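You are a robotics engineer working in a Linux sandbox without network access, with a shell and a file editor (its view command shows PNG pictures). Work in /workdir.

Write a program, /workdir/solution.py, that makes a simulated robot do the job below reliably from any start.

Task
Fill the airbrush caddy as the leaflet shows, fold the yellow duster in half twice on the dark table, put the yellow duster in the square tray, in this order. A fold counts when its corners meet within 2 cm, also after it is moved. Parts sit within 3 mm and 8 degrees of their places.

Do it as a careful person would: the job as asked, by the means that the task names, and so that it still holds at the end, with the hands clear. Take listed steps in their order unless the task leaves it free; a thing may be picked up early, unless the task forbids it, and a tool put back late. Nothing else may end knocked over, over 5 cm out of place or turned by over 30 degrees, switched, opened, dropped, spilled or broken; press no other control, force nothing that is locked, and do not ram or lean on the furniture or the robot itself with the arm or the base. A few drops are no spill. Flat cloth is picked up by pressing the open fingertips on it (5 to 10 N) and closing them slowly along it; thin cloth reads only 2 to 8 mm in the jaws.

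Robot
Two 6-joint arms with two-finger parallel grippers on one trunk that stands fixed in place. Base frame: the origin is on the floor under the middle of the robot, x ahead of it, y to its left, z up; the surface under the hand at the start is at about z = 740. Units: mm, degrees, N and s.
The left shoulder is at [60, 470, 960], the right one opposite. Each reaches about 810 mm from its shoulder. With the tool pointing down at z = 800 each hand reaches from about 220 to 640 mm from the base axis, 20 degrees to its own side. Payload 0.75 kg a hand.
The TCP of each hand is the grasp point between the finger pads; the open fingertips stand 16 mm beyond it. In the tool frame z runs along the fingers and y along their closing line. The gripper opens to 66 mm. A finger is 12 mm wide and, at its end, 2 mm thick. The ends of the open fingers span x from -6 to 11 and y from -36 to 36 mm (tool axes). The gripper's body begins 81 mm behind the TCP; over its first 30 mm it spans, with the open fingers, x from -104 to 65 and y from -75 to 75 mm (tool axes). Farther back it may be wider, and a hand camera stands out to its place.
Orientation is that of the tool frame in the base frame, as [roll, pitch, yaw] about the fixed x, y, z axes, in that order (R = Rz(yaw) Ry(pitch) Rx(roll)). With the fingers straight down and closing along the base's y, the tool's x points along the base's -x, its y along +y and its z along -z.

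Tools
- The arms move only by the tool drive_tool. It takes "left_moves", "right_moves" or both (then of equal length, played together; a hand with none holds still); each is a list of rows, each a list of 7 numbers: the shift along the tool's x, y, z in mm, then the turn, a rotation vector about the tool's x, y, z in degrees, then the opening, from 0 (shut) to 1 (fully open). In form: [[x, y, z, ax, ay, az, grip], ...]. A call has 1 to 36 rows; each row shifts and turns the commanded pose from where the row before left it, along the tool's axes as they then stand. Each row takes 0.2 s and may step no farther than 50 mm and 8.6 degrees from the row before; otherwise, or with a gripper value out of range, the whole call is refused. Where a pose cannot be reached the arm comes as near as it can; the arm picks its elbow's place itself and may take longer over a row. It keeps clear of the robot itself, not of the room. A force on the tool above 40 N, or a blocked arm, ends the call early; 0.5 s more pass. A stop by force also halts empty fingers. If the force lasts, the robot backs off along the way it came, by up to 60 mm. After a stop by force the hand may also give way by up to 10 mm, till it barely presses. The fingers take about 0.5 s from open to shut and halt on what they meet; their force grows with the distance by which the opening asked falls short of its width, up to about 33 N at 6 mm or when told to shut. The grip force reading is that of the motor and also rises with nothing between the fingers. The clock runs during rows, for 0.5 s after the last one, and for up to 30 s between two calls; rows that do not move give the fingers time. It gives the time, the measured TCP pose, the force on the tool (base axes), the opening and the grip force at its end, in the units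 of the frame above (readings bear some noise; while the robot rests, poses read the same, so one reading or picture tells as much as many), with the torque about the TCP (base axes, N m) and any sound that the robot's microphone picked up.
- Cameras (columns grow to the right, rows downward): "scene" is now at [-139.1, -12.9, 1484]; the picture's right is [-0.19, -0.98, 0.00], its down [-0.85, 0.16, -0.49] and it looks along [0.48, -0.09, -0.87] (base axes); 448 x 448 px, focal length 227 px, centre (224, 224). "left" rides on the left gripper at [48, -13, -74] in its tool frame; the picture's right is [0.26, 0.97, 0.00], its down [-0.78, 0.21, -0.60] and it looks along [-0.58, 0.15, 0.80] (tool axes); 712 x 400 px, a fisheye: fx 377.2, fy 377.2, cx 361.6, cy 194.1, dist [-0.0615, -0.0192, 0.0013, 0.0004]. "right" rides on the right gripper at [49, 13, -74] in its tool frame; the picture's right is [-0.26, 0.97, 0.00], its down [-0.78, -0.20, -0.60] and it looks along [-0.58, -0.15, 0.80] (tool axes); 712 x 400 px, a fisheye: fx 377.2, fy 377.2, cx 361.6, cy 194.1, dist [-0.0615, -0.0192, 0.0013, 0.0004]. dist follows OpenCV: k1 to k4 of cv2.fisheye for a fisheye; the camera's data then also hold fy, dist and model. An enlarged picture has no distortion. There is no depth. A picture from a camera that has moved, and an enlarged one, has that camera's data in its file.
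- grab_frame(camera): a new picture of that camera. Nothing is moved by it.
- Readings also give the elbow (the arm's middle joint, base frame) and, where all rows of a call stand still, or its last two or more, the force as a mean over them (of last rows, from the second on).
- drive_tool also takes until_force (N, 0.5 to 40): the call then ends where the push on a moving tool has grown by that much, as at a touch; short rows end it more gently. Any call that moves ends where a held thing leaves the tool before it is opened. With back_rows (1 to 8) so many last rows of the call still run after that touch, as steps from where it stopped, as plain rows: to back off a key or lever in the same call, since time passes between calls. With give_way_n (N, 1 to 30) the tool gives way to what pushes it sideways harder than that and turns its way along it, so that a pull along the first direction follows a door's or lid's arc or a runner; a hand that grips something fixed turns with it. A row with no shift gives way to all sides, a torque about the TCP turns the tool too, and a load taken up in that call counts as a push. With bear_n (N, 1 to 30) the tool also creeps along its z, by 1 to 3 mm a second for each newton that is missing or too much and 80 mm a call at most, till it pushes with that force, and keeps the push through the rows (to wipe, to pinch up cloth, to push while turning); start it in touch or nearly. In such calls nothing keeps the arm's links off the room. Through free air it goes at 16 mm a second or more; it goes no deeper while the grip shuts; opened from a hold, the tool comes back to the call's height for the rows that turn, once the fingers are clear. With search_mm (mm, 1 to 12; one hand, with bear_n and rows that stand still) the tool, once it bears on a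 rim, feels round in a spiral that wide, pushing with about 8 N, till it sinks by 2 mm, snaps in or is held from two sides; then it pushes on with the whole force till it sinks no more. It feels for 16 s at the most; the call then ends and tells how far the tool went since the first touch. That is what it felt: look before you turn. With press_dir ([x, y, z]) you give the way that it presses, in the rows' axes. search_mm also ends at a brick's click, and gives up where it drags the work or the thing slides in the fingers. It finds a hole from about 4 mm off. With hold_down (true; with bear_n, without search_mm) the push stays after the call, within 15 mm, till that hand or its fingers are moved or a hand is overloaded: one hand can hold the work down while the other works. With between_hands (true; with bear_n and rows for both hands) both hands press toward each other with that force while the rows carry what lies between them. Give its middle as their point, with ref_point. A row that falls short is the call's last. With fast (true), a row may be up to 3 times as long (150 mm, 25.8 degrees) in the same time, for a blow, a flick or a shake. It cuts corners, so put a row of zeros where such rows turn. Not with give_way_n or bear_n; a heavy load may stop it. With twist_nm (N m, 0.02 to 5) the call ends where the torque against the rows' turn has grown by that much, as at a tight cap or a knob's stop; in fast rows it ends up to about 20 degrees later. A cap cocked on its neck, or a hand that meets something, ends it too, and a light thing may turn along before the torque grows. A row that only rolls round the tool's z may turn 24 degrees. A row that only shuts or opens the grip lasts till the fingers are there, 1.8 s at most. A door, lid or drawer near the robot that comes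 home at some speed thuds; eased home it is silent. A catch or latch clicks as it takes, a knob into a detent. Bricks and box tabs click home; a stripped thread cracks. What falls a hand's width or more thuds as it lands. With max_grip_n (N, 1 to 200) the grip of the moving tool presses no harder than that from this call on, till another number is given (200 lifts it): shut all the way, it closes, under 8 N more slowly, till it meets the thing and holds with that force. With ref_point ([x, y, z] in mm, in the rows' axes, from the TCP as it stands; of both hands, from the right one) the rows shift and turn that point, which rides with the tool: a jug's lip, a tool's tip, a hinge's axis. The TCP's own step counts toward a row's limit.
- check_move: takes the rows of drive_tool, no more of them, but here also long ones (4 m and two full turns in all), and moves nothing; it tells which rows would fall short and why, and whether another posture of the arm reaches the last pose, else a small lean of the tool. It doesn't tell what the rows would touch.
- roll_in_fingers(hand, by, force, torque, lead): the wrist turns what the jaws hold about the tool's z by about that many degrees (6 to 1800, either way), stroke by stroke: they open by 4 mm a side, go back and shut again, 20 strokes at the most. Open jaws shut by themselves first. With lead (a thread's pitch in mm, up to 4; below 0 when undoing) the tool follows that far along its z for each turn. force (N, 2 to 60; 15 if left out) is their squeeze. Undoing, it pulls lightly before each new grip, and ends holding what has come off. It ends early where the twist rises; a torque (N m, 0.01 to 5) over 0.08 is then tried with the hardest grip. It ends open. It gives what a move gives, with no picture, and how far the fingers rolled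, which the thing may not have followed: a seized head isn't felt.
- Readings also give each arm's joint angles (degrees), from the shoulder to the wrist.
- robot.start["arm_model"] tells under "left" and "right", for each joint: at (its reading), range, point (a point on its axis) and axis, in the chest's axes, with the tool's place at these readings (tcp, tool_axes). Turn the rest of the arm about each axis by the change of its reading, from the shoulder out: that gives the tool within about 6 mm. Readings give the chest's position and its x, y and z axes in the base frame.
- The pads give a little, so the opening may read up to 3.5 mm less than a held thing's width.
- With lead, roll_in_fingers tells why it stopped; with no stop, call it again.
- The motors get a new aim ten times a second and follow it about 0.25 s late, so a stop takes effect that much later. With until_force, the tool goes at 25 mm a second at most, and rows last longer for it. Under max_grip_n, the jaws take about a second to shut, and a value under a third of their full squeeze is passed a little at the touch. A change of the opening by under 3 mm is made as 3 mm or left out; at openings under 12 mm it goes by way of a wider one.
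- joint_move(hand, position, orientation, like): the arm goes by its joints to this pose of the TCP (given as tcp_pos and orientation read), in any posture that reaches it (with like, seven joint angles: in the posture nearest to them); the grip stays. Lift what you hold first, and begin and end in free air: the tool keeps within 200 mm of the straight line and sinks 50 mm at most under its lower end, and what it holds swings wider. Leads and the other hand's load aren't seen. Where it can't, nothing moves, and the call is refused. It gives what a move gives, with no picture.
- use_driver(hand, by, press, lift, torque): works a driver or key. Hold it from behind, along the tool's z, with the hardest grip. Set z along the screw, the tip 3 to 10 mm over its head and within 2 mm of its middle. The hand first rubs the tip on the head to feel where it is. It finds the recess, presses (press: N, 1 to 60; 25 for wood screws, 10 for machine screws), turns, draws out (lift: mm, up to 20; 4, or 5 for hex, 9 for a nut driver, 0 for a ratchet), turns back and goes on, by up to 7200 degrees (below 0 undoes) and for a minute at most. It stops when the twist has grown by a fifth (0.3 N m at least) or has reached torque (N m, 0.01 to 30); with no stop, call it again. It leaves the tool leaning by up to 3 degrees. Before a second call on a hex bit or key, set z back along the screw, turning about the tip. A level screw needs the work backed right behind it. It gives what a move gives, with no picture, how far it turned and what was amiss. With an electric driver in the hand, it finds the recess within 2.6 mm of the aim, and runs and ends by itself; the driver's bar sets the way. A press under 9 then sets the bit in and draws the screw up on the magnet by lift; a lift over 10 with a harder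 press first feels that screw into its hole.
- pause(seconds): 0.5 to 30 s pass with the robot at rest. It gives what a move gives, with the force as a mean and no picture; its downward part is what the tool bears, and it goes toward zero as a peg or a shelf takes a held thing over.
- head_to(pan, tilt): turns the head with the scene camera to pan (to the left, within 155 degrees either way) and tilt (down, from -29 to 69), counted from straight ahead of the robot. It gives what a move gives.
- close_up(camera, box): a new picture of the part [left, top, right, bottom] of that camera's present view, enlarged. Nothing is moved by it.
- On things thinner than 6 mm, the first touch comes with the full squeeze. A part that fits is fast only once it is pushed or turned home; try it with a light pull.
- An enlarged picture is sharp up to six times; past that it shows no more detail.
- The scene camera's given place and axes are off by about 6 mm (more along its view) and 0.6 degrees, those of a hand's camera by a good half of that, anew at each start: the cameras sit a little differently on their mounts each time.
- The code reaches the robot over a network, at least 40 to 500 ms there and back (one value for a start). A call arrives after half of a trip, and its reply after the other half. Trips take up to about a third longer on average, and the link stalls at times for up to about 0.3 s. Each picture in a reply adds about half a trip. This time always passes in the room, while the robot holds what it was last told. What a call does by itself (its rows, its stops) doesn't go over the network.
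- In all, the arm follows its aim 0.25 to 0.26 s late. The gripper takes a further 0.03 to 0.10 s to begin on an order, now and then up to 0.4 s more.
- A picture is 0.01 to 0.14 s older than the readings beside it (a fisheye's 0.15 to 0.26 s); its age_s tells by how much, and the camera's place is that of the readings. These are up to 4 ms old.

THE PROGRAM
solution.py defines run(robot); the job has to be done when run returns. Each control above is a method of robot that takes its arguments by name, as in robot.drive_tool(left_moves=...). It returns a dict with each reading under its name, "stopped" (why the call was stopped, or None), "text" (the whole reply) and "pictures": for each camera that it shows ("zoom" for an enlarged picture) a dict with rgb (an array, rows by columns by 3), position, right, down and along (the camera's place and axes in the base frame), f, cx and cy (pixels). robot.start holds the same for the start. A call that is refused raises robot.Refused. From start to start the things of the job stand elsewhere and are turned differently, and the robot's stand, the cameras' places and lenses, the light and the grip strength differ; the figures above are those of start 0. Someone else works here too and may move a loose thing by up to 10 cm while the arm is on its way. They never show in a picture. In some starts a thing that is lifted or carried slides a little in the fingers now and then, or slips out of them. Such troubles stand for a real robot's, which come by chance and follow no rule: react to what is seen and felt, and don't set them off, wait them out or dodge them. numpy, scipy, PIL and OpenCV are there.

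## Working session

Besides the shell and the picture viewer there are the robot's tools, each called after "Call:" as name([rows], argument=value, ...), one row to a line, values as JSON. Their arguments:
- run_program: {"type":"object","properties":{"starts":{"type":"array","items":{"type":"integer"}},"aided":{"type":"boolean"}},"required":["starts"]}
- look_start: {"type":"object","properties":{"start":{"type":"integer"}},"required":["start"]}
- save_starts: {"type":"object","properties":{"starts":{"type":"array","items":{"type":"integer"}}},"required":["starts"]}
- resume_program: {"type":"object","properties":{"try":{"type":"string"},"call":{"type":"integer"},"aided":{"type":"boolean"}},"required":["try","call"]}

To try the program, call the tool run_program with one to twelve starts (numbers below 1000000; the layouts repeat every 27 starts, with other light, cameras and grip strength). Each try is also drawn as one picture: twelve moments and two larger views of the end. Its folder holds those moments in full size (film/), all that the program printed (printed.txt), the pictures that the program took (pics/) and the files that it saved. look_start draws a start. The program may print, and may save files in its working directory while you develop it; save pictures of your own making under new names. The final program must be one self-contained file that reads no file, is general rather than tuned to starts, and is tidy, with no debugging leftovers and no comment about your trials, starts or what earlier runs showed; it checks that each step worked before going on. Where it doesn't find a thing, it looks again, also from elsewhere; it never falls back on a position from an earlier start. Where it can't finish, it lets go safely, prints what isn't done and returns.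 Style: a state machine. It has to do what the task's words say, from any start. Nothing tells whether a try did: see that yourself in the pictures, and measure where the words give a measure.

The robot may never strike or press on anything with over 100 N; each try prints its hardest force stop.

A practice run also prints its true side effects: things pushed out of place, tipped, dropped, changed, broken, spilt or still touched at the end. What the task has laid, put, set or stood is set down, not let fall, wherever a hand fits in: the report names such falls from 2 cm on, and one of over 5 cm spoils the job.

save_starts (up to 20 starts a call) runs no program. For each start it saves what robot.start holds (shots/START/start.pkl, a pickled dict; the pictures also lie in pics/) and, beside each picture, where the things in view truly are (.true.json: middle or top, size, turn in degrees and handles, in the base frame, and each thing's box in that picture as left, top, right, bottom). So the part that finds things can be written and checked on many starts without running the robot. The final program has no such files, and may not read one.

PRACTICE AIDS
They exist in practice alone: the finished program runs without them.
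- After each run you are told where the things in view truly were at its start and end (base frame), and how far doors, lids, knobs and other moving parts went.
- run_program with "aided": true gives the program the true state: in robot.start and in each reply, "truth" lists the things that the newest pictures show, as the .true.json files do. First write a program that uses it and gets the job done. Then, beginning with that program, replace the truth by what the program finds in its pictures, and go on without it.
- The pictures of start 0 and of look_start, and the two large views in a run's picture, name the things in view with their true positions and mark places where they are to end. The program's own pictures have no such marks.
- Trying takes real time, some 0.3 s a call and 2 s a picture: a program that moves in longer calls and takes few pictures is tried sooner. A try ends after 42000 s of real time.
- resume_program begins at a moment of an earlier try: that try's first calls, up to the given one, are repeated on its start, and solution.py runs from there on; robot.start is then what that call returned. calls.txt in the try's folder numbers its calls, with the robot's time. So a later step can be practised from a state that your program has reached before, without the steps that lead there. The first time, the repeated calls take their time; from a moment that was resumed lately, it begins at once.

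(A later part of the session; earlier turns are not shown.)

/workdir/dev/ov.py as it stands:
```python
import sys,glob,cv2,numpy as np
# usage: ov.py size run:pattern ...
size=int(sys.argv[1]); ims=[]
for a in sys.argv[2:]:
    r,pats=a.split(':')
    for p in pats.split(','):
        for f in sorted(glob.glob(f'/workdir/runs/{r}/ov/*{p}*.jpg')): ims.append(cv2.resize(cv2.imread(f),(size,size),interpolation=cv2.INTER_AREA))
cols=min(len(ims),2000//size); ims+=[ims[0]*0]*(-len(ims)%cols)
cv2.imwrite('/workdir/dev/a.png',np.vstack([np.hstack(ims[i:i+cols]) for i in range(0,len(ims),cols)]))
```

Call:
run_program(starts=[4557,4574,4616,4622,4651,4679,4710,4741,4762,4798,4831,4851], aided=true)

```text
start 4557: the program ran to its end; ended at 413 s after 171 calls; force stops 0; side effects: none; picture: runs/036_start4557/film.png
truly, at the start (base frame, mm): airbrush middle [333.0, 358.0, 751.0], turned 14.0 degrees; red paint bottle middle [292.0, 48.0, 781.0], turned -133.0 degrees; yellow paint bottle middle [380.0, 257.0, 781.0], turned -73.0 degrees; blue paint bottle middle [314.0, 147.0, 781.0], turned 77.0 degrees; green paint bottle middle [492.0, 371.0, 752.0], turned 0.0 degrees; cleaner bottle middle [399.0, 126.0, 784.0], turned 5.0 degrees; large colour cup middle [505.0, -98.0, 756.0], turned -148.0 degrees; small colour cup middle [389.0, 190.0, 763.0], turned -154.0 degrees; moisture trap middle [454.0, 240.0, 772.0], turned 170.0 degrees; brass hose coupler middle [433.0, 330.0, 765.0], turned 128.0 degrees; nozzle pot middle [329.0, 234.0, 764.0], turned 174.0 degrees; needle oil bottle middle [453.0, 84.0, 771.0], turned -76.0 degrees; yellow duster middle [422.0, -123.0, 741.0], its own corners [[555.0, -260.0, 741.0], [559.0, 1.0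, 741.0], [296.0, 8.0, 741.0], [292.0, -253.0, 741.0]], 100% lying open; dark table top [500.0, -100.0, 740.0], turned -90.0 degrees; square tray top [421.0, -395.0, 744.0], turned 90.0 degrees; airbrush project board middle [461.0, 190.0, 745.0], turned -90.0 degrees
truly, at the end (base frame, mm): airbrush middle [333.0, 358.0, 751.0], turned 14.0 degrees; red paint bottle middle [292.0, 48.0, 781.0], turned -133.0 degrees; yellow paint bottle middle [380.0, 257.0, 781.0], turned -73.0 degrees; blue paint bottle middle [314.0, 147.0, 781.0], turned 77.0 degrees; green paint bottle middle [492.0, 371.0, 752.0], turned 0.0 degrees; cleaner bottle middle [399.0, 126.0, 784.0], turned 5.0 degrees; large colour cup middle [556.0, 287.0, 774.0], turned 145.0 degrees; small colour cup middle [389.0, 190.0, 763.0], turned -154.0 degrees; moisture trap middle [454.0, 240.0, 772.0], turned 170.0 degrees; brass hose coupler middle [433.0, 330.0, 765.0], turned 128.0 degrees; nozzle pot middle [329.0, 234.0, 764.0], turned 174.0 degrees; needle oil bottle middle [453.0, 84.0, 771.0], turned -76.0 degrees; yellow duster middle [419.0, -397.0, 750.0], its own corners [[351.0, -338.0, 747.0], [351.0, -342.0, 748.0], [356.0, -341.0, 750.0], [359.0, -339.0, 745.0]], 26% lying open; dark table top [500.0, -100.0, 740.0], turned -90.0 degrees; square tray top [421.0, -395.0, 744.0], turned 90.0 degrees; square tray middle [421.0, -395.0, 751.0], turned -90.0 degrees
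Not done: the airbrush is not in the caddy; the moisture trap is not in the caddy; the small colour cup is not in the caddy; the large colour cup is not in the caddy; the needle oil bottle is not in the caddy; the nozzle pot is not in the caddy; the brass hose coupler is not in the caddy; the cleaner bottle is not in the caddy; the green paint bottle is not in the caddy; the blue paint bottle is not in the caddy; the yellow paint bottle is not in the caddy; the red paint bottle is not in the caddy

start 4574: the program ran to its end; ended at 423 s after 208 calls; force stops 0; side effects: none; picture: runs/036_start4574/film.png
truly, at the start (base frame, mm): airbrush middle [417.0, 280.0, 756.0], turned -90.0 degrees; red paint bottle middle [481.0, 341.0, 781.0], turned -172.0 degrees; yellow paint bottle middle [540.0, 427.0, 781.0], turned -89.0 degrees; blue paint bottle middle [514.0, 163.0, 781.0], turned -106.0 degrees; green paint bottle middle [473.0, 277.0, 781.0], turned 43.0 degrees; cleaner bottle middle [402.0, 422.0, 784.0], turned -4.0 degrees; large colour cup middle [415.0, 141.0, 765.0], turned 93.0 degrees; small colour cup middle [359.0, 381.0, 748.0], turned -90.0 degrees; moisture trap middle [545.0, 377.0, 772.0], turned 58.0 degrees; nozzle pot middle [364.0, 314.0, 754.0], turned 160.0 degrees; yellow duster middle [522.0, -24.0, 741.0], its own corners [[655.0, -160.0, 741.0], [659.0, 100.0, 741.0], [396.0, 107.0, 741.0], [392.0, -153.0, 741.0]], 100% lying open; dark table top [600.0, 0.0, 740.0], turned -90.0 degrees; square tray top [521.0, -295.0, 744.0], turned 90.0 degrees; airbrush project board middle [561.0, 290.0, 745.0], turned -90.0 degrees; airbrush caddy middle [652.0, 290.0, 760.0], turned -90.0 degrees; square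 tray middle [521.0, -295.0, 751.0], turned -90.0 degrees
truly, at the end (base frame, mm): airbrush middle [417.0, 280.0, 756.0], turned -90.0 degrees; red paint bottle middle [481.0, 341.0, 781.0], turned -172.0 degrees; yellow paint bottle middle [540.0, 427.0, 781.0], turned -89.0 degrees; blue paint bottle middle [514.0, 163.0, 781.0], turned -106.0 degrees; green paint bottle middle [473.0, 277.0, 781.0], turned 43.0 degrees; cleaner bottle middle [402.0, 422.0, 784.0], turned -4.0 degrees; large colour cup middle [656.0, 388.0, 774.0], turned 124.0 degrees; small colour cup middle [359.0, 381.0, 748.0], turned -90.0 degrees; moisture trap middle [545.0, 377.0, 772.0], turned 58.0 degrees; nozzle pot middle [364.0, 314.0, 754.0], turned 160.0 degrees; needle oil bottle middle [656.0, 187.0, 780.0], turned -44.0 degrees; yellow duster middle [516.0, -294.0, 750.0], its own corners [[457.0, -225.0, 745.0], [442.0, -263.0, 748.0], [435.0, -267.0, 748.0], [437.0, -243.0, 746.0]], 29% lying open; dark table top [600.0, 0.0, 740.0], turned -90.0 degrees; square tray top [521.0, -295.0, 744.0], turned 90.0 degrees; square tray middle [521.0, -295.0, 751.0], turned -90.0 degrees
Not done: the airbrush is not in the caddy; the moisture trap is not in the caddy; the small colour cup is not in the caddy; the large colour cup is not in the caddy; the needle oil bottle is not in the caddy; the nozzle pot is not in the caddy; the brass hose coupler is not in the caddy; the cleaner bottle is not in the caddy; the green paint bottle is not in the caddy; the blue paint bottle is not in the caddy; the yellow paint bottle is not in the caddy; the red paint bottle is not in the caddy

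start 4616: the program ran to its end; ended at 446 s after 180 calls; force stops 0; side effects: none; picture: runs/036_start4616/film.png
truly, at the start (base frame, mm): airbrush middle [417.0, 230.0, 756.0], turned -90.0 degrees; red paint bottle middle [573.0, 12.0, 772.0], turned -130.0 degrees; yellow paint bottle middle [621.0, 388.0, 781.0], turned 115.0 degrees; blue paint bottle middle [528.0, 238.0, 781.0], turned 51.0 degrees; green paint bottle middle [486.0, 429.0, 752.0], turned 178.0 degrees; cleaner bottle middle [415.0, 341.0, 784.0], turned 108.0 degrees; large colour cup middle [582.0, 94.0, 765.0], turned -2.0 degrees; small colour cup middle [360.0, 271.0, 753.0], turned -69.0 degrees; moisture trap middle [548.0, 283.0, 772.0], turned 30.0 degrees; brass hose coupler middle [491.0, 186.0, 765.0], turned -95.0 degrees; nozzle pot middle [519.0, 327.0, 764.0], turned 64.0 degrees; needle oil bottle middle [421.0, 118.0, 771.0], turned 38.0 degrees; yellow duster middle [534.0, -97.0, 741.0], its own corners [[667.0, -233.0, 741.0], [671.0, 27.0, 741.0], [408.0, 35.0, 741.0], [404.0, -225.0, 741.0]], 100% lying open; dark table top [600.0, -50.0, 740.0], turned -90.0 degrees; square tray top [521.0, -345.0, 744.0], turned 90.0 degrees; airbrush project board middle [561.0, 240.0, 745.0], turned -90.0 degrees
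truly, at the end (base frame, mm): airbrush middle [417.0, 230.0, 756.0], turned -90.0 degrees; red paint bottle middle [702.0, 282.0, 790.0], turned -121.0 degrees; yellow paint bottle middle [621.0, 388.0, 781.0], turned 115.0 degrees; blue paint bottle middle [528.0, 238.0, 781.0], turned 51.0 degrees; green paint bottle middle [486.0, 429.0, 752.0], turned 178.0 degrees; cleaner bottle middle [415.0, 341.0, 784.0], turned 108.0 degrees; large colour cup middle [582.0, 94.0, 765.0], turned -2.0 degrees; small colour cup middle [360.0, 271.0, 753.0], turned -69.0 degrees; moisture trap middle [548.0, 283.0, 772.0], turned 30.0 degrees; brass hose coupler middle [491.0, 186.0, 765.0], turned -95.0 degrees; nozzle pot middle [519.0, 327.0, 764.0], turned 64.0 degrees; needle oil bottle middle [421.0, 118.0, 771.0], turned 38.0 degrees; yellow duster middle [528.0, -344.0, 750.0], its own corners [[480.0, -276.0, 747.0], [473.0, -282.0, 747.0], [460.0, -283.0, 745.0], [466.0, -280.0, 746.0]], 27% lying open; dark table top [600.0, -50.0, 740.0], turned -90.0 degrees; square tray top [521.0, -345.0, 744.0], turned 90.0 degrees; square tray middle [521.0, -345.0, 751.0], turned -90.0 degrees
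Not done: the airbrush is not in the caddy; the moisture trap is not in the caddy; the small colour cup is not in the caddy; the large colour cup is not in the caddy; the needle oil bottle is not in the caddy; the nozzle pot is not in the caddy; the brass hose coupler is not in the caddy; the cleaner bottle is not in the caddy; the green paint bottle is not in the caddy; the blue paint bottle is not in the caddy; the yellow paint bottle is not in the caddy; the red paint bottle is not in the caddy

start 4622: the program ran to its end; ended at 421 s after 203 calls; force stops 0; side effects: none; picture: runs/036_start4622/film.png
truly, at the start (base frame, mm): airbrush middle [417.0, 280.0, 756.0], turned -90.0 degrees; red paint bottle middle [481.0, 232.0, 781.0], turned -90.0 degrees; yellow paint bottle middle [514.0, 471.0, 752.0], turned 0.0 degrees; blue paint bottle middle [514.0, 158.0, 781.0], turned -157.0 degrees; green paint bottle middle [533.0, 372.0, 781.0], turned -19.0 degrees; cleaner bottle middle [528.0, 244.0, 784.0], turned -23.0 degrees; large colour cup middle [417.0, 156.0, 765.0], turned 58.0 degrees; small colour cup middle [508.0, 62.0, 754.0], turned 93.0 degrees; moisture trap middle [519.0, -6.0, 763.0], turned -55.0 degrees; brass hose coupler middle [418.0, 435.0, 765.0], turned 90.0 degrees; nozzle pot middle [366.0, 432.0, 754.0], turned 104.0 degrees; needle oil bottle middle [354.0, 298.0, 761.0], turned 44.0 degrees; yellow duster middle [522.0, -24.0, 741.0], its own corners [[655.0, -160.0, 741.0], [659.0, 100.0, 741.0], [396.0, 107.0, 741.0], [392.0, -153.0, 741.0]], 100% lying open; dark table top [600.0, 0.0, 740.0], turned -90.0 degrees; square tray top [521.0, -295.0, 744.0], turned 90.0 degrees; airbrush project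 board middle [561.0, 290.0, 745.0], turned -90.0 degrees
truly, at the end (base frame, mm): airbrush middle [417.0, 280.0, 756.0], turned -90.0 degrees; red paint bottle middle [481.0, 232.0, 781.0], turned -90.0 degrees; yellow paint bottle middle [514.0, 471.0, 752.0], turned 0.0 degrees; blue paint bottle middle [514.0, 158.0, 781.0], turned -157.0 degrees; green paint bottle middle [533.0, 372.0, 781.0], turned -19.0 degrees; cleaner bottle middle [528.0, 244.0, 784.0], turned -23.0 degrees; large colour cup middle [417.0, 156.0, 765.0], turned 58.0 degrees; small colour cup middle [656.0, 344.0, 772.0], turned 123.0 degrees; moisture trap middle [656.0, 304.0, 781.0], turned -5.0 degrees; brass hose coupler middle [418.0, 435.0, 765.0], turned 90.0 degrees; nozzle pot middle [366.0, 432.0, 754.0], turned 104.0 degrees; needle oil bottle middle [354.0, 298.0, 761.0], turned 44.0 degrees; yellow duster middle [516.0, -298.0, 750.0], its own corners [[444.0, -251.0, 745.0], [438.0, -258.0, 747.0], [442.0, -255.0, 747.0], [438.0, -269.0, 747.0]], 26% lying open; dark table top [600.0, 0.0, 740.0], turned -90.0 degrees; square tray top [521.0, -295.0, 744.0], turned 90.0 degrees; square tray middle [521.0, -295.0, 751.0], turned -90.0 degrees
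Not done: the airbrush is not in the caddy; the moisture trap is not in the caddy; the small colour cup is not in the caddy; the large colour cup is not in the caddy; the needle oil bottle is not in the caddy; the nozzle pot is not in the caddy; the brass hose coupler is not in the caddy; the cleaner bottle is not in the caddy; the green paint bottle is not in the caddy; the blue paint bottle is not in the caddy; the yellow paint bottle is not in the caddy; the red paint bottle is not in the caddy

start 4651: the program ran to its end; ended at 459 s after 205 calls; force stops 0; side effects: none; picture: runs/036_start4651/film.png
truly, at the start (base frame, mm): airbrush middle [387.0, 36.0, 748.0], turned -140.0 degrees; red paint bottle middle [313.0, 197.0, 771.0], turned -145.0 degrees; yellow paint bottle middle [427.0, 422.0, 752.0], turned -171.0 degrees; blue paint bottle middle [465.0, 172.0, 781.0], turned 89.0 degrees; green paint bottle middle [376.0, 189.0, 781.0], turned 54.0 degrees; cleaner bottle middle [352.0, 329.0, 784.0], turned 166.0 degrees; large colour cup middle [585.0, -46.0, 757.0], turned -105.0 degrees; small colour cup middle [474.0, 211.0, 763.0], turned 28.0 degrees; moisture trap middle [413.0, 262.0, 772.0], turned 71.0 degrees; brass hose coupler middle [308.0, 360.0, 755.0], turned 180.0 degrees; nozzle pot middle [418.0, 209.0, 764.0], turned 82.0 degrees; needle oil bottle middle [528.0, 413.0, 749.0], turned -11.0 degrees; yellow duster middle [472.0, -74.0, 741.0], its own corners [[605.0, -210.0, 741.0], [609.0, 50.0, 741.0], [346.0, 57.0, 741.0], [342.0, -203.0, 741.0]], 100% lying open; dark table top [550.0, -50.0, 740.0], turned -90.0 degrees; square tray top [471.0, -345.0, 744.0], turned 90.0 degrees; airbrush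 project board middle [511.0, 240.0, 745.0], turned -90.0 degrees
truly, at the end (base frame, mm): airbrush middle [550.0, 241.0, 765.0], turned -90.0 degrees; red paint bottle middle [313.0, 197.0, 771.0], turned -145.0 degrees; yellow paint bottle middle [427.0, 422.0, 752.0], turned -171.0 degrees; blue paint bottle middle [465.0, 172.0, 781.0], turned 89.0 degrees; green paint bottle middle [376.0, 189.0, 781.0], turned 54.0 degrees; cleaner bottle middle [352.0, 329.0, 784.0], turned 166.0 degrees; large colour cup middle [604.0, 337.0, 774.0], turned -166.0 degrees; small colour cup middle [474.0, 211.0, 763.0], turned 28.0 degrees; moisture trap middle [413.0, 262.0, 772.0], turned 71.0 degrees; brass hose coupler middle [308.0, 360.0, 755.0], turned 180.0 degrees; nozzle pot middle [418.0, 209.0, 764.0], turned 82.0 degrees; needle oil bottle middle [528.0, 413.0, 749.0], turned -11.0 degrees; yellow duster middle [471.0, -348.0, 749.0], its own corners [[404.0, -293.0, 746.0], [401.0, -285.0, 747.0], [404.0, -290.0, 749.0], [414.0, -291.0, 745.0]], 27% lying open; dark table top [550.0, -50.0, 740.0], turned -90.0 degrees; square tray top [471.0, -345.0, 744.0], turned 90.0 degrees; square tray middle [471.0, -345.0, 751.0], turned -90.0 degrees
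Not done: the airbrush is not in the caddy; the moisture trap is not in the caddy; the small colour cup is not in the caddy; the large colour cup is not in the caddy; the needle oil bottle is not in the caddy; the nozzle pot is not in the caddy; the brass hose coupler is not in the caddy; the cleaner bottle is not in the caddy; the green paint bottle is not in the caddy; the blue paint bottle is not in the caddy; the yellow paint bottle is not in the caddy; the red paint bottle is not in the caddy

start 4679: the program ran to its end; ended at 431 s after 213 calls; force stops 0; side effects: none; picture: runs/036_start4679/film.png
truly, at the start (base frame, mm): airbrush middle [375.0, 287.0, 749.0], turned -106.0 degrees; red paint bottle middle [473.0, 459.0, 781.0], turned 117.0 degrees; yellow paint bottle middle [490.0, 392.0, 781.0], turned 104.0 degrees; blue paint bottle middle [367.0, 432.0, 771.0], turned -125.0 degrees; green paint bottle middle [496.0, 218.0, 781.0], turned 61.0 degrees; cleaner bottle middle [451.0, 128.0, 775.0], turned -111.0 degrees; large colour cup middle [608.0, 507.0, 759.0], turned 78.0 degrees; small colour cup middle [548.0, 417.0, 763.0], turned -55.0 degrees; brass hose coupler middle [413.0, 400.0, 765.0], turned 34.0 degrees; needle oil bottle middle [395.0, 485.0, 771.0], turned -95.0 degrees; yellow duster middle [522.0, 27.0, 741.0], its own corners [[655.0, -110.0, 741.0], [659.0, 151.0, 741.0], [396.0, 158.0, 741.0], [392.0, -103.0, 741.0]], 100% lying open; dark table top [599.0, 50.0, 740.0], turned -90.0 degrees; square tray top [521.0, -245.0, 744.0], turned 90.0 degrees; square tray middle [521.0, -245.0, 751.0], turned -90.0 degrees; airbrush project board middle [561.0, 340.0, 745.0], turned -90.0 degrees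; caddy leaflet middle [748.0, -87.0, 885.0], turned -90.0 degrees
truly, at the end (base frame, mm): airbrush middle [375.0, 287.0, 749.0], turned -106.0 degrees; red paint bottle middle [473.0, 459.0, 781.0], turned 117.0 degrees; yellow paint bottle middle [490.0, 392.0, 781.0], turned 104.0 degrees; blue paint bottle middle [367.0, 432.0, 771.0], turned -125.0 degrees; green paint bottle middle [496.0, 218.0, 781.0], turned 61.0 degrees; cleaner bottle middle [700.0, 434.0, 793.0], turned -52.0 degrees; large colour cup middle [608.0, 507.0, 759.0], turned 78.0 degrees; small colour cup middle [548.0, 417.0, 763.0], turned -55.0 degrees; brass hose coupler middle [413.0, 400.0, 765.0], turned 34.0 degrees; needle oil bottle middle [395.0, 485.0, 771.0], turned -95.0 degrees; yellow duster middle [527.0, -244.0, 750.0], its own corners [[466.0, -187.0, 745.0], [463.0, -185.0, 746.0], [458.0, -184.0, 747.0], [452.0, -201.0, 747.0]], 27% lying open; dark table top [599.0, 50.0, 740.0], turned -90.0 degrees; square tray top [521.0, -245.0, 744.0], turned 90.0 degrees; airbrush project board middle [561.0, 340.0, 745.0], turned -90.0 degrees
Not done: the airbrush is not in the caddy; the moisture trap is not in the caddy; the small colour cup is not in the caddy; the large colour cup is not in the caddy; the needle oil bottle is not in the caddy; the nozzle pot is not in the caddy; the brass hose coupler is not in the caddy; the cleaner bottle is not in the caddy; the green paint bottle is not in the caddy; the blue paint bottle is not in the caddy; the yellow paint bottle is not in the caddy; the red paint bottle is not in the caddy

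start 4710: the program ran to its end; ended at 395 s after 192 calls; force stops 0; side effects: none; picture: runs/036_start4710/film.png
truly, at the start (base frame, mm): airbrush middle [317.0, 280.0, 756.0], turned -90.0 degrees; red paint bottle middle [391.0, 379.0, 781.0], turned 141.0 degrees; yellow paint bottle middle [347.0, 387.0, 781.0], turned -83.0 degrees; blue paint bottle middle [443.0, 371.0, 781.0], turned -36.0 degrees; green paint bottle middle [380.0, 314.0, 781.0], turned -179.0 degrees; cleaner bottle middle [317.0, 162.0, 784.0], turned -107.0 degrees; large colour cup middle [392.0, 258.0, 765.0], turned 36.0 degrees; small colour cup middle [474.0, 15.0, 754.0], turned -45.0 degrees; moisture trap middle [485.0, 67.0, 763.0], turned 167.0 degrees; brass hose coupler middle [261.0, 223.0, 755.0], turned -148.0 degrees; nozzle pot middle [349.0, 429.0, 764.0], turned -155.0 degrees; needle oil bottle middle [526.0, 453.0, 761.0], turned -162.0 degrees; yellow duster middle [422.0, -23.0, 741.0], its own corners [[555.0, -160.0, 741.0], [559.0, 101.0, 741.0], [296.0, 108.0, 741.0], [292.0, -153.0, 741.0]], 100% lying open; dark table top [499.0, 0.0, 740.0], turned -90.0 degrees; square tray top [421.0, -295.0, 744.0], turned 90.0 degrees; caddy leaflet middle [641.0, -89.0, 885.0], turned -90.0 degrees
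truly, at the end (base frame, mm): airbrush middle [317.0, 280.0, 756.0], turned -90.0 degrees; red paint bottle middle [391.0, 379.0, 781.0], turned 141.0 degrees; yellow paint bottle middle [347.0, 387.0, 781.0], turned -83.0 degrees; blue paint bottle middle [443.0, 371.0, 781.0], turned -36.0 degrees; green paint bottle middle [380.0, 314.0, 781.0], turned -179.0 degrees; cleaner bottle middle [317.0, 162.0, 784.0], turned -107.0 degrees; large colour cup middle [392.0, 258.0, 765.0], turned 36.0 degrees; small colour cup middle [556.0, 345.0, 772.0], turned -25.0 degrees; moisture trap middle [555.0, 304.0, 781.0], turned -172.0 degrees; brass hose coupler middle [261.0, 223.0, 755.0], turned -148.0 degrees; nozzle pot middle [349.0, 429.0, 764.0], turned -155.0 degrees; needle oil bottle middle [526.0, 453.0, 761.0], turned -162.0 degrees; yellow duster middle [427.0, -300.0, 750.0], its own corners [[364.0, -241.0, 746.0], [365.0, -236.0, 748.0], [358.0, -249.0, 745.0], [373.0, -238.0, 745.0]], 27% lying open; dark table top [499.0, 0.0, 740.0], turned -90.0 degrees; square tray top [421.0, -295.0, 744.0], turned 90.0 degrees; square tray middle [421.0, -295.0, 751.0], turned -90.0 degrees
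Not done: the airbrush is not in the caddy; the moisture trap is not in the caddy; the small colour cup is not in the caddy; the large colour cup is not in the caddy; the needle oil bottle is not in the caddy; the nozzle pot is not in the caddy; the brass hose coupler is not in the caddy; the cleaner bottle is not in the caddy; the green paint bottle is not in the caddy; the blue paint bottle is not in the caddy; the yellow paint bottle is not in the caddy; the red paint bottle is not in the caddy

start 4741: the program ran to its end; ended at 565 s after 223 calls; force stops 0; side effects: none; picture: runs/036_start4741/film.png
truly, at the start (base frame, mm): airbrush middle [367.0, 180.0, 756.0], turned -90.0 degrees; red paint bottle middle [464.0, 151.0, 781.0], turned 56.0 degrees; yellow paint bottle middle [417.0, 138.0, 781.0], turned 158.0 degrees; blue paint bottle middle [484.0, 235.0, 781.0], turned -47.0 degrees; green paint bottle middle [324.0, -27.0, 771.0], turned -138.0 degrees; cleaner bottle middle [439.0, -41.0, 775.0], turned 8.0 degrees; large colour cup middle [359.0, 323.0, 765.0], turned 8.0 degrees; small colour cup middle [427.0, 87.0, 763.0], turned -70.0 degrees; moisture trap middle [458.0, -88.0, 763.0], turned -7.0 degrees; brass hose coupler middle [474.0, 354.0, 755.0], turned 0.0 degrees; nozzle pot middle [462.0, 294.0, 764.0], turned 111.0 degrees; needle oil bottle middle [313.0, 296.0, 761.0], turned -19.0 degrees; yellow duster middle [476.0, -144.0, 741.0], its own corners [[611.0, -278.0, 741.0], [611.0, -18.0, 741.0], [349.0, -14.0, 741.0], [348.0, -274.0, 741.0]], 100% lying open; dark table top [550.0, -100.0, 740.0], turned -90.0 degrees; square tray top [471.0, -395.0, 744.0], turned 90.0 degrees; airbrush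 project board middle [511.0, 190.0, 745.0], turned -90.0 degrees
truly, at the end (base frame, mm): airbrush middle [367.0, 180.0, 756.0], turned -90.0 degrees; red paint bottle middle [464.0, 151.0, 781.0], turned 56.0 degrees; yellow paint bottle middle [417.0, 138.0, 781.0], turned 158.0 degrees; blue paint bottle middle [484.0, 235.0, 781.0], turned -47.0 degrees; green paint bottle middle [652.0, 91.0, 790.0], turned 2.0 degrees; cleaner bottle middle [652.0, 284.0, 793.0], turned 38.0 degrees; large colour cup middle [359.0, 323.0, 765.0], turned 8.0 degrees; small colour cup middle [427.0, 87.0, 763.0], turned -70.0 degrees; moisture trap middle [606.0, 204.0, 781.0], turned -27.0 degrees; brass hose coupler middle [474.0, 354.0, 755.0], turned 0.0 degrees; nozzle pot middle [462.0, 294.0, 764.0], turned 111.0 degrees; needle oil bottle middle [313.0, 296.0, 761.0], turned -19.0 degrees; yellow duster middle [480.0, -396.0, 750.0], its own corners [[421.0, -332.0, 746.0], [425.0, -334.0, 748.0], [413.0, -338.0, 748.0], [413.0, -338.0, 746.0]], 26% lying open; dark table top [550.0, -100.0, 740.0], turned -90.0 degrees; square tray top [471.0, -395.0, 744.0], turned 90.0 degrees; square tray middle [471.0, -395.0, 751.0], turned -90.0 degrees
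Not done: the airbrush is not in the caddy; the moisture trap is not in the caddy; the small colour cup is not in the caddy; the large colour cup is not in the caddy; the needle oil bottle is not in the caddy; the nozzle pot is not in the caddy; the brass hose coupler is not in the caddy; the cleaner bottle is not in the caddy; the green paint bottle is not in the caddy; the blue paint bottle is not in the caddy; the yellow paint bottle is not in the caddy; the red paint bottle is not in the caddy

start 4762: the program ran to its end; ended at 476 s after 220 calls; force stops 0; side effects: none; picture: runs/036_start4762/film.png
truly, at the start (base frame, mm): airbrush middle [382.0, 193.0, 756.0], turned -118.0 degrees; red paint bottle middle [507.0, 251.0, 781.0], turned 44.0 degrees; yellow paint bottle middle [602.0, 337.0, 781.0], turned -176.0 degrees; blue paint bottle middle [496.0, 127.0, 781.0], turned 51.0 degrees; green paint bottle middle [395.0, 87.0, 781.0], turned 95.0 degrees; cleaner bottle middle [460.0, 47.0, 784.0], turned 172.0 degrees; large colour cup middle [542.0, 115.0, 765.0], turned -14.0 degrees; small colour cup middle [454.0, -10.0, 755.0], turned -6.0 degrees; moisture trap middle [529.0, 201.0, 772.0], turned 10.0 degrees; brass hose coupler middle [488.0, -34.0, 756.0], turned 163.0 degrees; nozzle pot middle [610.0, 24.0, 754.0], turned -1.0 degrees; needle oil bottle middle [410.0, 329.0, 771.0], turned 127.0 degrees; yellow duster middle [522.0, -124.0, 741.0], its own corners [[655.0, -260.0, 741.0], [659.0, 0.0, 741.0], [396.0, 7.0, 741.0], [392.0, -253.0, 741.0]], 100% lying open; dark table top [600.0, -100.0, 740.0], turned -90.0 degrees; square tray top [521.0, -395.0, 744.0], turned 90.0 degrees; airbrush project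 board middle [561.0, 190.0, 745.0], turned -90.0 degrees
truly, at the end (base frame, mm): airbrush middle [382.0, 193.0, 756.0], turned -118.0 degrees; red paint bottle middle [507.0, 251.0, 781.0], turned 44.0 degrees; yellow paint bottle middle [602.0, 337.0, 781.0], turned -176.0 degrees; blue paint bottle middle [496.0, 127.0, 781.0], turned 51.0 degrees; green paint bottle middle [395.0, 87.0, 781.0], turned 95.0 degrees; cleaner bottle middle [701.0, 284.0, 793.0], turned 142.0 degrees; large colour cup middle [542.0, 115.0, 765.0], turned -14.0 degrees; small colour cup middle [494.0, 20.0, 749.0], turned -144.0 degrees; moisture trap middle [529.0, 201.0, 772.0], turned 10.0 degrees; brass hose coupler middle [656.0, 165.0, 774.0], turned 120.0 degrees; nozzle pot middle [657.0, 127.0, 773.0], turned -11.0 degrees; needle oil bottle middle [410.0, 329.0, 771.0], turned 127.0 degrees; yellow duster middle [524.0, -393.0, 749.0], its own corners [[456.0, -334.0, 745.0], [461.0, -333.0, 746.0], [450.0, -352.0, 745.0], [473.0, -321.0, 747.0]], 28% lying open; dark table top [600.0, -100.0, 740.0], turned -90.0 degrees; square tray top [521.0, -395.0, 744.0], turned 90.0 degrees; square tray middle [521.0, -395.0, 751.0], turned -90.0 degrees
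Not done: the airbrush is not in the caddy; the moisture trap is not in the caddy; the small colour cup is not in the caddy; the large colour cup is not in the caddy; the needle oil bottle is not in the caddy; the nozzle pot is not in the caddy; the brass hose coupler is not in the caddy; the cleaner bottle is not in the caddy; the green paint bottle is not in the caddy; the blue paint bottle is not in the caddy; the yellow paint bottle is not in the caddy; the red paint bottle is not in the caddy

start 4798: the program ran to its end; ended at 432 s after 188 calls; force stops 0; side effects: none; picture: runs/036_start4798/film.png
truly, at the start (base frame, mm): airbrush middle [417.0, 180.0, 756.0], turned -90.0 degrees; red paint bottle middle [465.0, 139.0, 781.0], turned 94.0 degrees; yellow paint bottle middle [445.0, 298.0, 781.0], turned 5.0 degrees; blue paint bottle middle [528.0, 315.0, 781.0], turned -70.0 degrees; green paint bottle middle [413.0, 371.0, 752.0], turned -1.0 degrees; cleaner bottle middle [535.0, 138.0, 784.0], turned -141.0 degrees; large colour cup middle [410.0, 56.0, 765.0], turned 92.0 degrees; small colour cup middle [509.0, 227.0, 763.0], turned 170.0 degrees; moisture trap middle [584.0, -71.0, 763.0], turned -74.0 degrees; brass hose coupler middle [524.0, 59.0, 765.0], turned -93.0 degrees; nozzle pot middle [516.0, -22.0, 755.0], turned 132.0 degrees; needle oil bottle middle [553.0, 356.0, 761.0], turned -17.0 degrees; yellow duster middle [522.0, -124.0, 741.0], its own corners [[655.0, -260.0, 741.0], [659.0, 0.0, 741.0], [396.0, 7.0, 741.0], [392.0, -253.0, 741.0]], 100% lying open; dark table top [600.0, -100.0, 740.0], turned -90.0 degrees; square tray top [521.0, -395.0, 744.0], turned 90.0 degrees; airbrush project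 board middle [561.0, 190.0, 745.0], turned -90.0 degrees
truly, at the end (base frame, mm): airbrush middle [417.0, 180.0, 756.0], turned -90.0 degrees; red paint bottle middle [465.0, 139.0, 781.0], turned 94.0 degrees; yellow paint bottle middle [445.0, 298.0, 781.0], turned 5.0 degrees; blue paint bottle middle [528.0, 315.0, 781.0], turned -70.0 degrees; green paint bottle middle [413.0, 371.0, 752.0], turned -1.0 degrees; cleaner bottle middle [535.0, 138.0, 784.0], turned -141.0 degrees; large colour cup middle [410.0, 56.0, 765.0], turned 92.0 degrees; small colour cup middle [509.0, 227.0, 763.0], turned 170.0 degrees; moisture trap middle [479.0, 89.0, 772.0], turned -84.0 degrees; brass hose coupler middle [524.0, 59.0, 765.0], turned -93.0 degrees; needle oil bottle middle [553.0, 356.0, 761.0], turned -17.0 degrees; yellow duster middle [529.0, -399.0, 750.0], its own corners [[470.0, -331.0, 745.0], [517.0, -363.0, 748.0], [471.0, -341.0, 748.0], [475.0, -349.0, 745.0]], 24% lying open; dark table top [600.0, -100.0, 740.0], turned -90.0 degrees; square tray top [521.0, -395.0, 744.0], turned 90.0 degrees; square tray middle [521.0, -395.0, 751.0], turned -90.0 degrees
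Not done: the airbrush is not in the caddy; the moisture trap is not in the caddy; the small colour cup is not in the caddy; the large colour cup is not in the caddy; the needle oil bottle is not in the caddy; the nozzle pot is not in the caddy; the brass hose coupler is not in the caddy; the cleaner bottle is not in the caddy; the green paint bottle is not in the caddy; the blue paint bottle is not in the caddy; the yellow paint bottle is not in the caddy; the red paint bottle is not in the caddy

start 4831: the program ran to its end; ended at 461 s after 197 calls; force stops 0; side effects: none; picture: runs/036_start4831/film.png
truly, at the start (base frame, mm): airbrush middle [302.0, 326.0, 746.0], turned 95.0 degrees; red paint bottle middle [475.0, 193.0, 781.0], turned 64.0 degrees; yellow paint bottle middle [472.0, -15.0, 772.0], turned -87.0 degrees; blue paint bottle middle [362.0, 118.0, 781.0], turned -155.0 degrees; green paint bottle middle [416.0, 430.0, 752.0], turned 173.0 degrees; cleaner bottle middle [317.0, 182.0, 774.0], turned -72.0 degrees; large colour cup middle [529.0, 20.0, 756.0], turned 122.0 degrees; small colour cup middle [450.0, 409.0, 753.0], turned 41.0 degrees; moisture trap middle [425.0, 354.0, 772.0], turned 108.0 degrees; brass hose coupler middle [431.0, 225.0, 765.0], turned 178.0 degrees; nozzle pot middle [439.0, 130.0, 764.0], turned -43.0 degrees; needle oil bottle middle [489.0, 348.0, 771.0], turned -113.0 degrees; yellow duster middle [472.0, -74.0, 741.0], its own corners [[605.0, -210.0, 741.0], [609.0, 50.0, 741.0], [346.0, 57.0, 741.0], [342.0, -203.0, 741.0]], 100% lying open; dark table top [550.0, -50.0, 740.0], turned -90.0 degrees; square tray top [471.0, -345.0, 744.0], turned 90.0 degrees; airbrush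 project board middle [511.0, 240.0, 745.0], turned -90.0 degrees
truly, at the end (base frame, mm): airbrush middle [302.0, 326.0, 746.0], turned 95.0 degrees; red paint bottle middle [475.0, 193.0, 781.0], turned 64.0 degrees; yellow paint bottle middle [650.0, 236.0, 790.0], turned -57.0 degrees; blue paint bottle middle [362.0, 118.0, 781.0], turned -155.0 degrees; green paint bottle middle [416.0, 430.0, 752.0], turned 173.0 degrees; cleaner bottle middle [317.0, 182.0, 774.0], turned -72.0 degrees; large colour cup middle [604.0, 339.0, 774.0], turned 152.0 degrees; small colour cup middle [450.0, 409.0, 753.0], turned 41.0 degrees; moisture trap middle [425.0, 354.0, 772.0], turned 108.0 degrees; brass hose coupler middle [431.0, 225.0, 765.0], turned 178.0 degrees; nozzle pot middle [439.0, 130.0, 764.0], turned -43.0 degrees; needle oil bottle middle [489.0, 348.0, 771.0], turned -113.0 degrees; yellow duster middle [475.0, -352.0, 750.0], its own corners [[418.0, -282.0, 745.0], [432.0, -303.0, 747.0], [411.0, -290.0, 754.0], [399.0, -316.0, 751.0]], 27% lying open; dark table top [550.0, -50.0, 740.0], turned -90.0 degrees; square tray top [471.0, -345.0, 744.0], turned 90.0 degrees; square tray middle [471.0, -345.0, 751.0], turned -90.0 degrees
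Not done: the airbrush is not in the caddy; the moisture trap is not in the caddy; the small colour cup is not in the caddy; the large colour cup is not in the caddy; the needle oil bottle is not in the caddy; the nozzle pot is not in the caddy; the brass hose coupler is not in the caddy; the cleaner bottle is not in the caddy; the green paint bottle is not in the caddy; the blue paint bottle is not in the caddy; the yellow paint bottle is not in the caddy; the red paint bottle is not in the caddy

start 4851: the program ran to its end; ended at 427 s after 201 calls; force stops 0; side effects: none; picture: runs/036_start4851/film.png
truly, at the start (base frame, mm): airbrush middle [317.0, 330.0, 756.0], turned -90.0 degrees; red paint bottle middle [480.0, 43.0, 772.0], turned -36.0 degrees; yellow paint bottle middle [273.0, 446.0, 771.0], turned -77.0 degrees; blue paint bottle middle [278.0, 490.0, 771.0], turned 6.0 degrees; green paint bottle middle [381.0, 398.0, 781.0], turned -90.0 degrees; cleaner bottle middle [395.0, 286.0, 784.0], turned 175.0 degrees; large colour cup middle [421.0, 218.0, 765.0], turned -87.0 degrees; moisture trap middle [450.0, 417.0, 772.0], turned -36.0 degrees; brass hose coupler middle [301.0, 208.0, 765.0], turned 42.0 degrees; nozzle pot middle [524.0, 137.0, 756.0], turned -26.0 degrees; needle oil bottle middle [323.0, 489.0, 771.0], turned -45.0 degrees; yellow duster middle [422.0, 26.0, 741.0], its own corners [[555.0, -110.0, 741.0], [559.0, 150.0, 741.0], [296.0, 157.0, 741.0], [292.0, -103.0, 741.0]], 100% lying open; dark table top [500.0, 50.0, 740.0], turned -90.0 degrees; square tray top [421.0, -245.0, 744.0], turned 90.0 degrees; airbrush project board middle [461.0, 340.0, 745.0], turned -90.0 degrees; caddy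 leaflet middle [648.0, -99.0, 885.0], turned -89.0 degrees
truly, at the end (base frame, mm): airbrush middle [317.0, 330.0, 756.0], turned -90.0 degrees; red paint bottle middle [602.0, 382.0, 790.0], turned -7.0 degrees; yellow paint bottle middle [273.0, 446.0, 771.0], turned -77.0 degrees; blue paint bottle middle [278.0, 490.0, 771.0], turned 6.0 degrees; green paint bottle middle [381.0, 398.0, 781.0], turned -90.0 degrees; cleaner bottle middle [395.0, 286.0, 784.0], turned 175.0 degrees; large colour cup middle [421.0, 218.0, 765.0], turned -87.0 degrees; moisture trap middle [450.0, 417.0, 772.0], turned -36.0 degrees; brass hose coupler middle [301.0, 208.0, 765.0], turned 42.0 degrees; needle oil bottle middle [323.0, 489.0, 771.0], turned -45.0 degrees; yellow duster middle [421.0, -246.0, 749.0], its own corners [[364.0, -175.0, 745.0], [396.0, -205.0, 748.0], [350.0, -202.0, 764.0], [365.0, -196.0, 745.0]], 29% lying open; dark table top [500.0, 50.0, 740.0], turned -90.0 degrees; square tray top [421.0, -245.0, 744.0], turned 90.0 degrees; airbrush project board middle [461.0, 340.0, 745.0], turned -90.0 degrees; airbrush caddy middle [552.0, 340.0, 760.0], turned -90.0 degrees; square tray middle [421.0, -245.0, 751.0], turned -90.0 degrees
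Not done: the airbrush is not in the caddy; the moisture trap is not in the caddy; the small colour cup is not in the caddy; the large colour cup is not in the caddy; the needle oil bottle is not in the caddy; the nozzle pot is not in the caddy; the brass hose coupler is not in the caddy; the cleaner bottle is not in the caddy; the green paint bottle is not in the caddy; the blue paint bottle is not in the caddy; the yellow paint bottle is not in the caddy; the red paint bottle is not in the caddy
```

```bash
cd /workdir/dev; python an16.py 036 wipe,shift,opening
```

```text
== 036_start4557 wipe=100 shift=0.5 opening=44
    half n(4,-1) f(-6,-1) | OK e(-5,67) j2.9 u82 f(-4,0) | hang(14,13,9) | tow(7,5) r181 | down(7,5) | tip(35,59,24) | Q (7,5,-2)(-2,3,1)(3,3,4) ALL 10 | S (8,-1,-2)(0,-4,1)(5,-3,3) ALL 9
== 036_start4574 wipe=150 shift=0.5 opening=44
    half n(7,-7) f(-2,2) | OK e(-4,63) j5.6 u78 f(-3,1) | hang(30,12,10) | tow(20,-21) r127 | down(20,-22) | tip(50,39,25) | Q (20,-24,0)(30,-17,2)(30,-29,0) ALL 42 | S (-20,-18,1)(-15,-38,3)(-22,-42,3) ALL 48
== 036_start4616 wipe=125 shift=0.5 opening=44
    half n(8,-11) f(-1,4) | OK e(1,58) j3.6 u79 f(0,5) | hang(14,13,5) | tow(13,-15) r160 | down(13,-15) | tip(47,46,24) | Q (13,-16,0)(9,-10,0)(16,-26,0) ALL 31 | S (-14,-4,-1)(-7,-6,0)(-20,-7,-2) ALL 21
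== 036_start4622 wipe=100 shift=-4 opening=44
    half n(0,6) f(-9,3) | OK e(-8,66) j4.0 u87 f(-9,3) | hang(16,6,14) | tow(15,-8) r173 | down(15,-8) | tip(33,61,24) | Q (16,-9,1)(-4,-2,2)(-5,10,0) ALL 28 | S (-6,-18,2)(-6,-7,2)(-2,-4,2) ALL 19
== 036_start4651 wipe=150 shift=-4 opening=44
    half n(3,5) f(-7,6) | OK e(-4,70) j3.3 u61 f(-6,7) | hang(-4,16,7) | tow(8,7) r139 | down(8,7) | tip(32,60,21) | Q (8,7,-1)(-2,17,0)(3,-1,5) ALL 19 | S (10,2,-1)(-3,8,1)(0,3,3) ALL 14
== 036_start4679 wipe=125 shift=-4 opening=44
    half n(4,-2) f(-11,-6) | OK e(-7,65) j3.0 u84 f(-9,-5) | hang(17,15,6) | tow(15,-15) r150 | down(14,-15) | tip(34,60,22) | Q (14,-16,4)(-5,3,0)(-3,2,1) ALL 27 | S (-14,-14,2)(-3,2,1)(-8,3,2) ALL 20
== 036_start4710 wipe=100 shift=0.5 opening=38
    half n(4,-1) f(-7,1) | OK e(-5,65) j3.2 u79 f(-5,3) | hang(6,8,6) | tow(3,9) r175 | down(3,9) | tip(30,58,22) | Q (3,9,-2)(-7,1,0)(5,-7,-2) ALL 16 | S (9,3,-1)(1,5,2)(-6,-8,-1) ALL 19
== 036_start4741 wipe=150 shift=0.5 opening=38
    half n(4,-10) f(-3,-3) | OK e(-3,59) j2.5 u80 f(-2,-1) | hang(6,-3,7) | tow(9,-11) r131 | down(9,-11) | tip(30,57,23) | Q (10,-11,-1)(2,4,2)(7,-4,-1) ALL 17 | S (-8,-6,0)(4,-2,2)(-8,-6,2) ALL 13
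== 036_start4762 wipe=125 shift=0.5 opening=38
    half n(5,-13) f(-7,-13) | OK e(-4,55) j3.1 u79 f(-2,-9) | hang(-11,20,-16) | tow(-13,16) r131 | down(-13,16) | tip(30,63,24) | Q (-11,17,-1)(-7,13,-1)(10,-2,-1) ALL 28 | S (17,13,2)(5,1,1)(-6,-18,0) ALL 39
== 036_start4798 wipe=100 shift=-4 opening=38
    half n(5,2) f(-5,8) | OK e(-3,67) j2.6 u75 f(-5,9) | hang(6,11,20) | tow(17,6) r188 | down(17,6) | tip(30,60,25) | Q (17,4,0)(33,44,3)(8,4,2) ALL 55 | S (5,-18,0)(47,-32,3)(1,-10,3) ALL 57
== 036_start4831 wipe=150 shift=-4 opening=38
    half n(2,3) f(-6,-2) | OK e(-5,69) j2.7 u60 f(-10,-5) | hang(19,1,27) | tow(36,-24) r157 | down(36,-24) | tip(29,57,22) | Q (36,-25,6)(22,24,2)(3,11,2) ALL 51 | S (-19,-34,6)(14,-21,2)(-7,-8,9) ALL 39
== 036_start4851 wipe=125 shift=-4 opening=38
    half n(-1,6) f(-11,-6) | OK e(-9,74) j2.6 u58 f(-11,-3) | hang(-1,2,24) | tow(21,-1) r170 | down(21,-1) | tip(26,61,24) | Q (21,0,0)(26,35,3)(13,-6,11) ALL 44 | S (1,-21,0)(32,-30,3)(-14,-27,19) ALL 49
```

```bash
cd /workdir/dev; cp -r ../src src_036; python ov.py 330 036_start4557:2_under,2_risen,2_towed,2_laid,c_quarter,c_stowed 036_start4574:2_under,2_risen,2_towed,2_laid,c_quarter,c_stowed 036_start4616:2_under,2_risen,2_towed,2_laid,c_quarter,c_stowed 036_start4762:2_under,2_risen,2_towed,2_laid,c_quarter,c_stowed 036_start4798:2_under,2_risen,2_towed,2_laid,c_quarter,c_stowed 036_start4831:2_under,2_risen,2_towed,2_laid,c_quarter,c_stowed
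```

```text
(no output)
```

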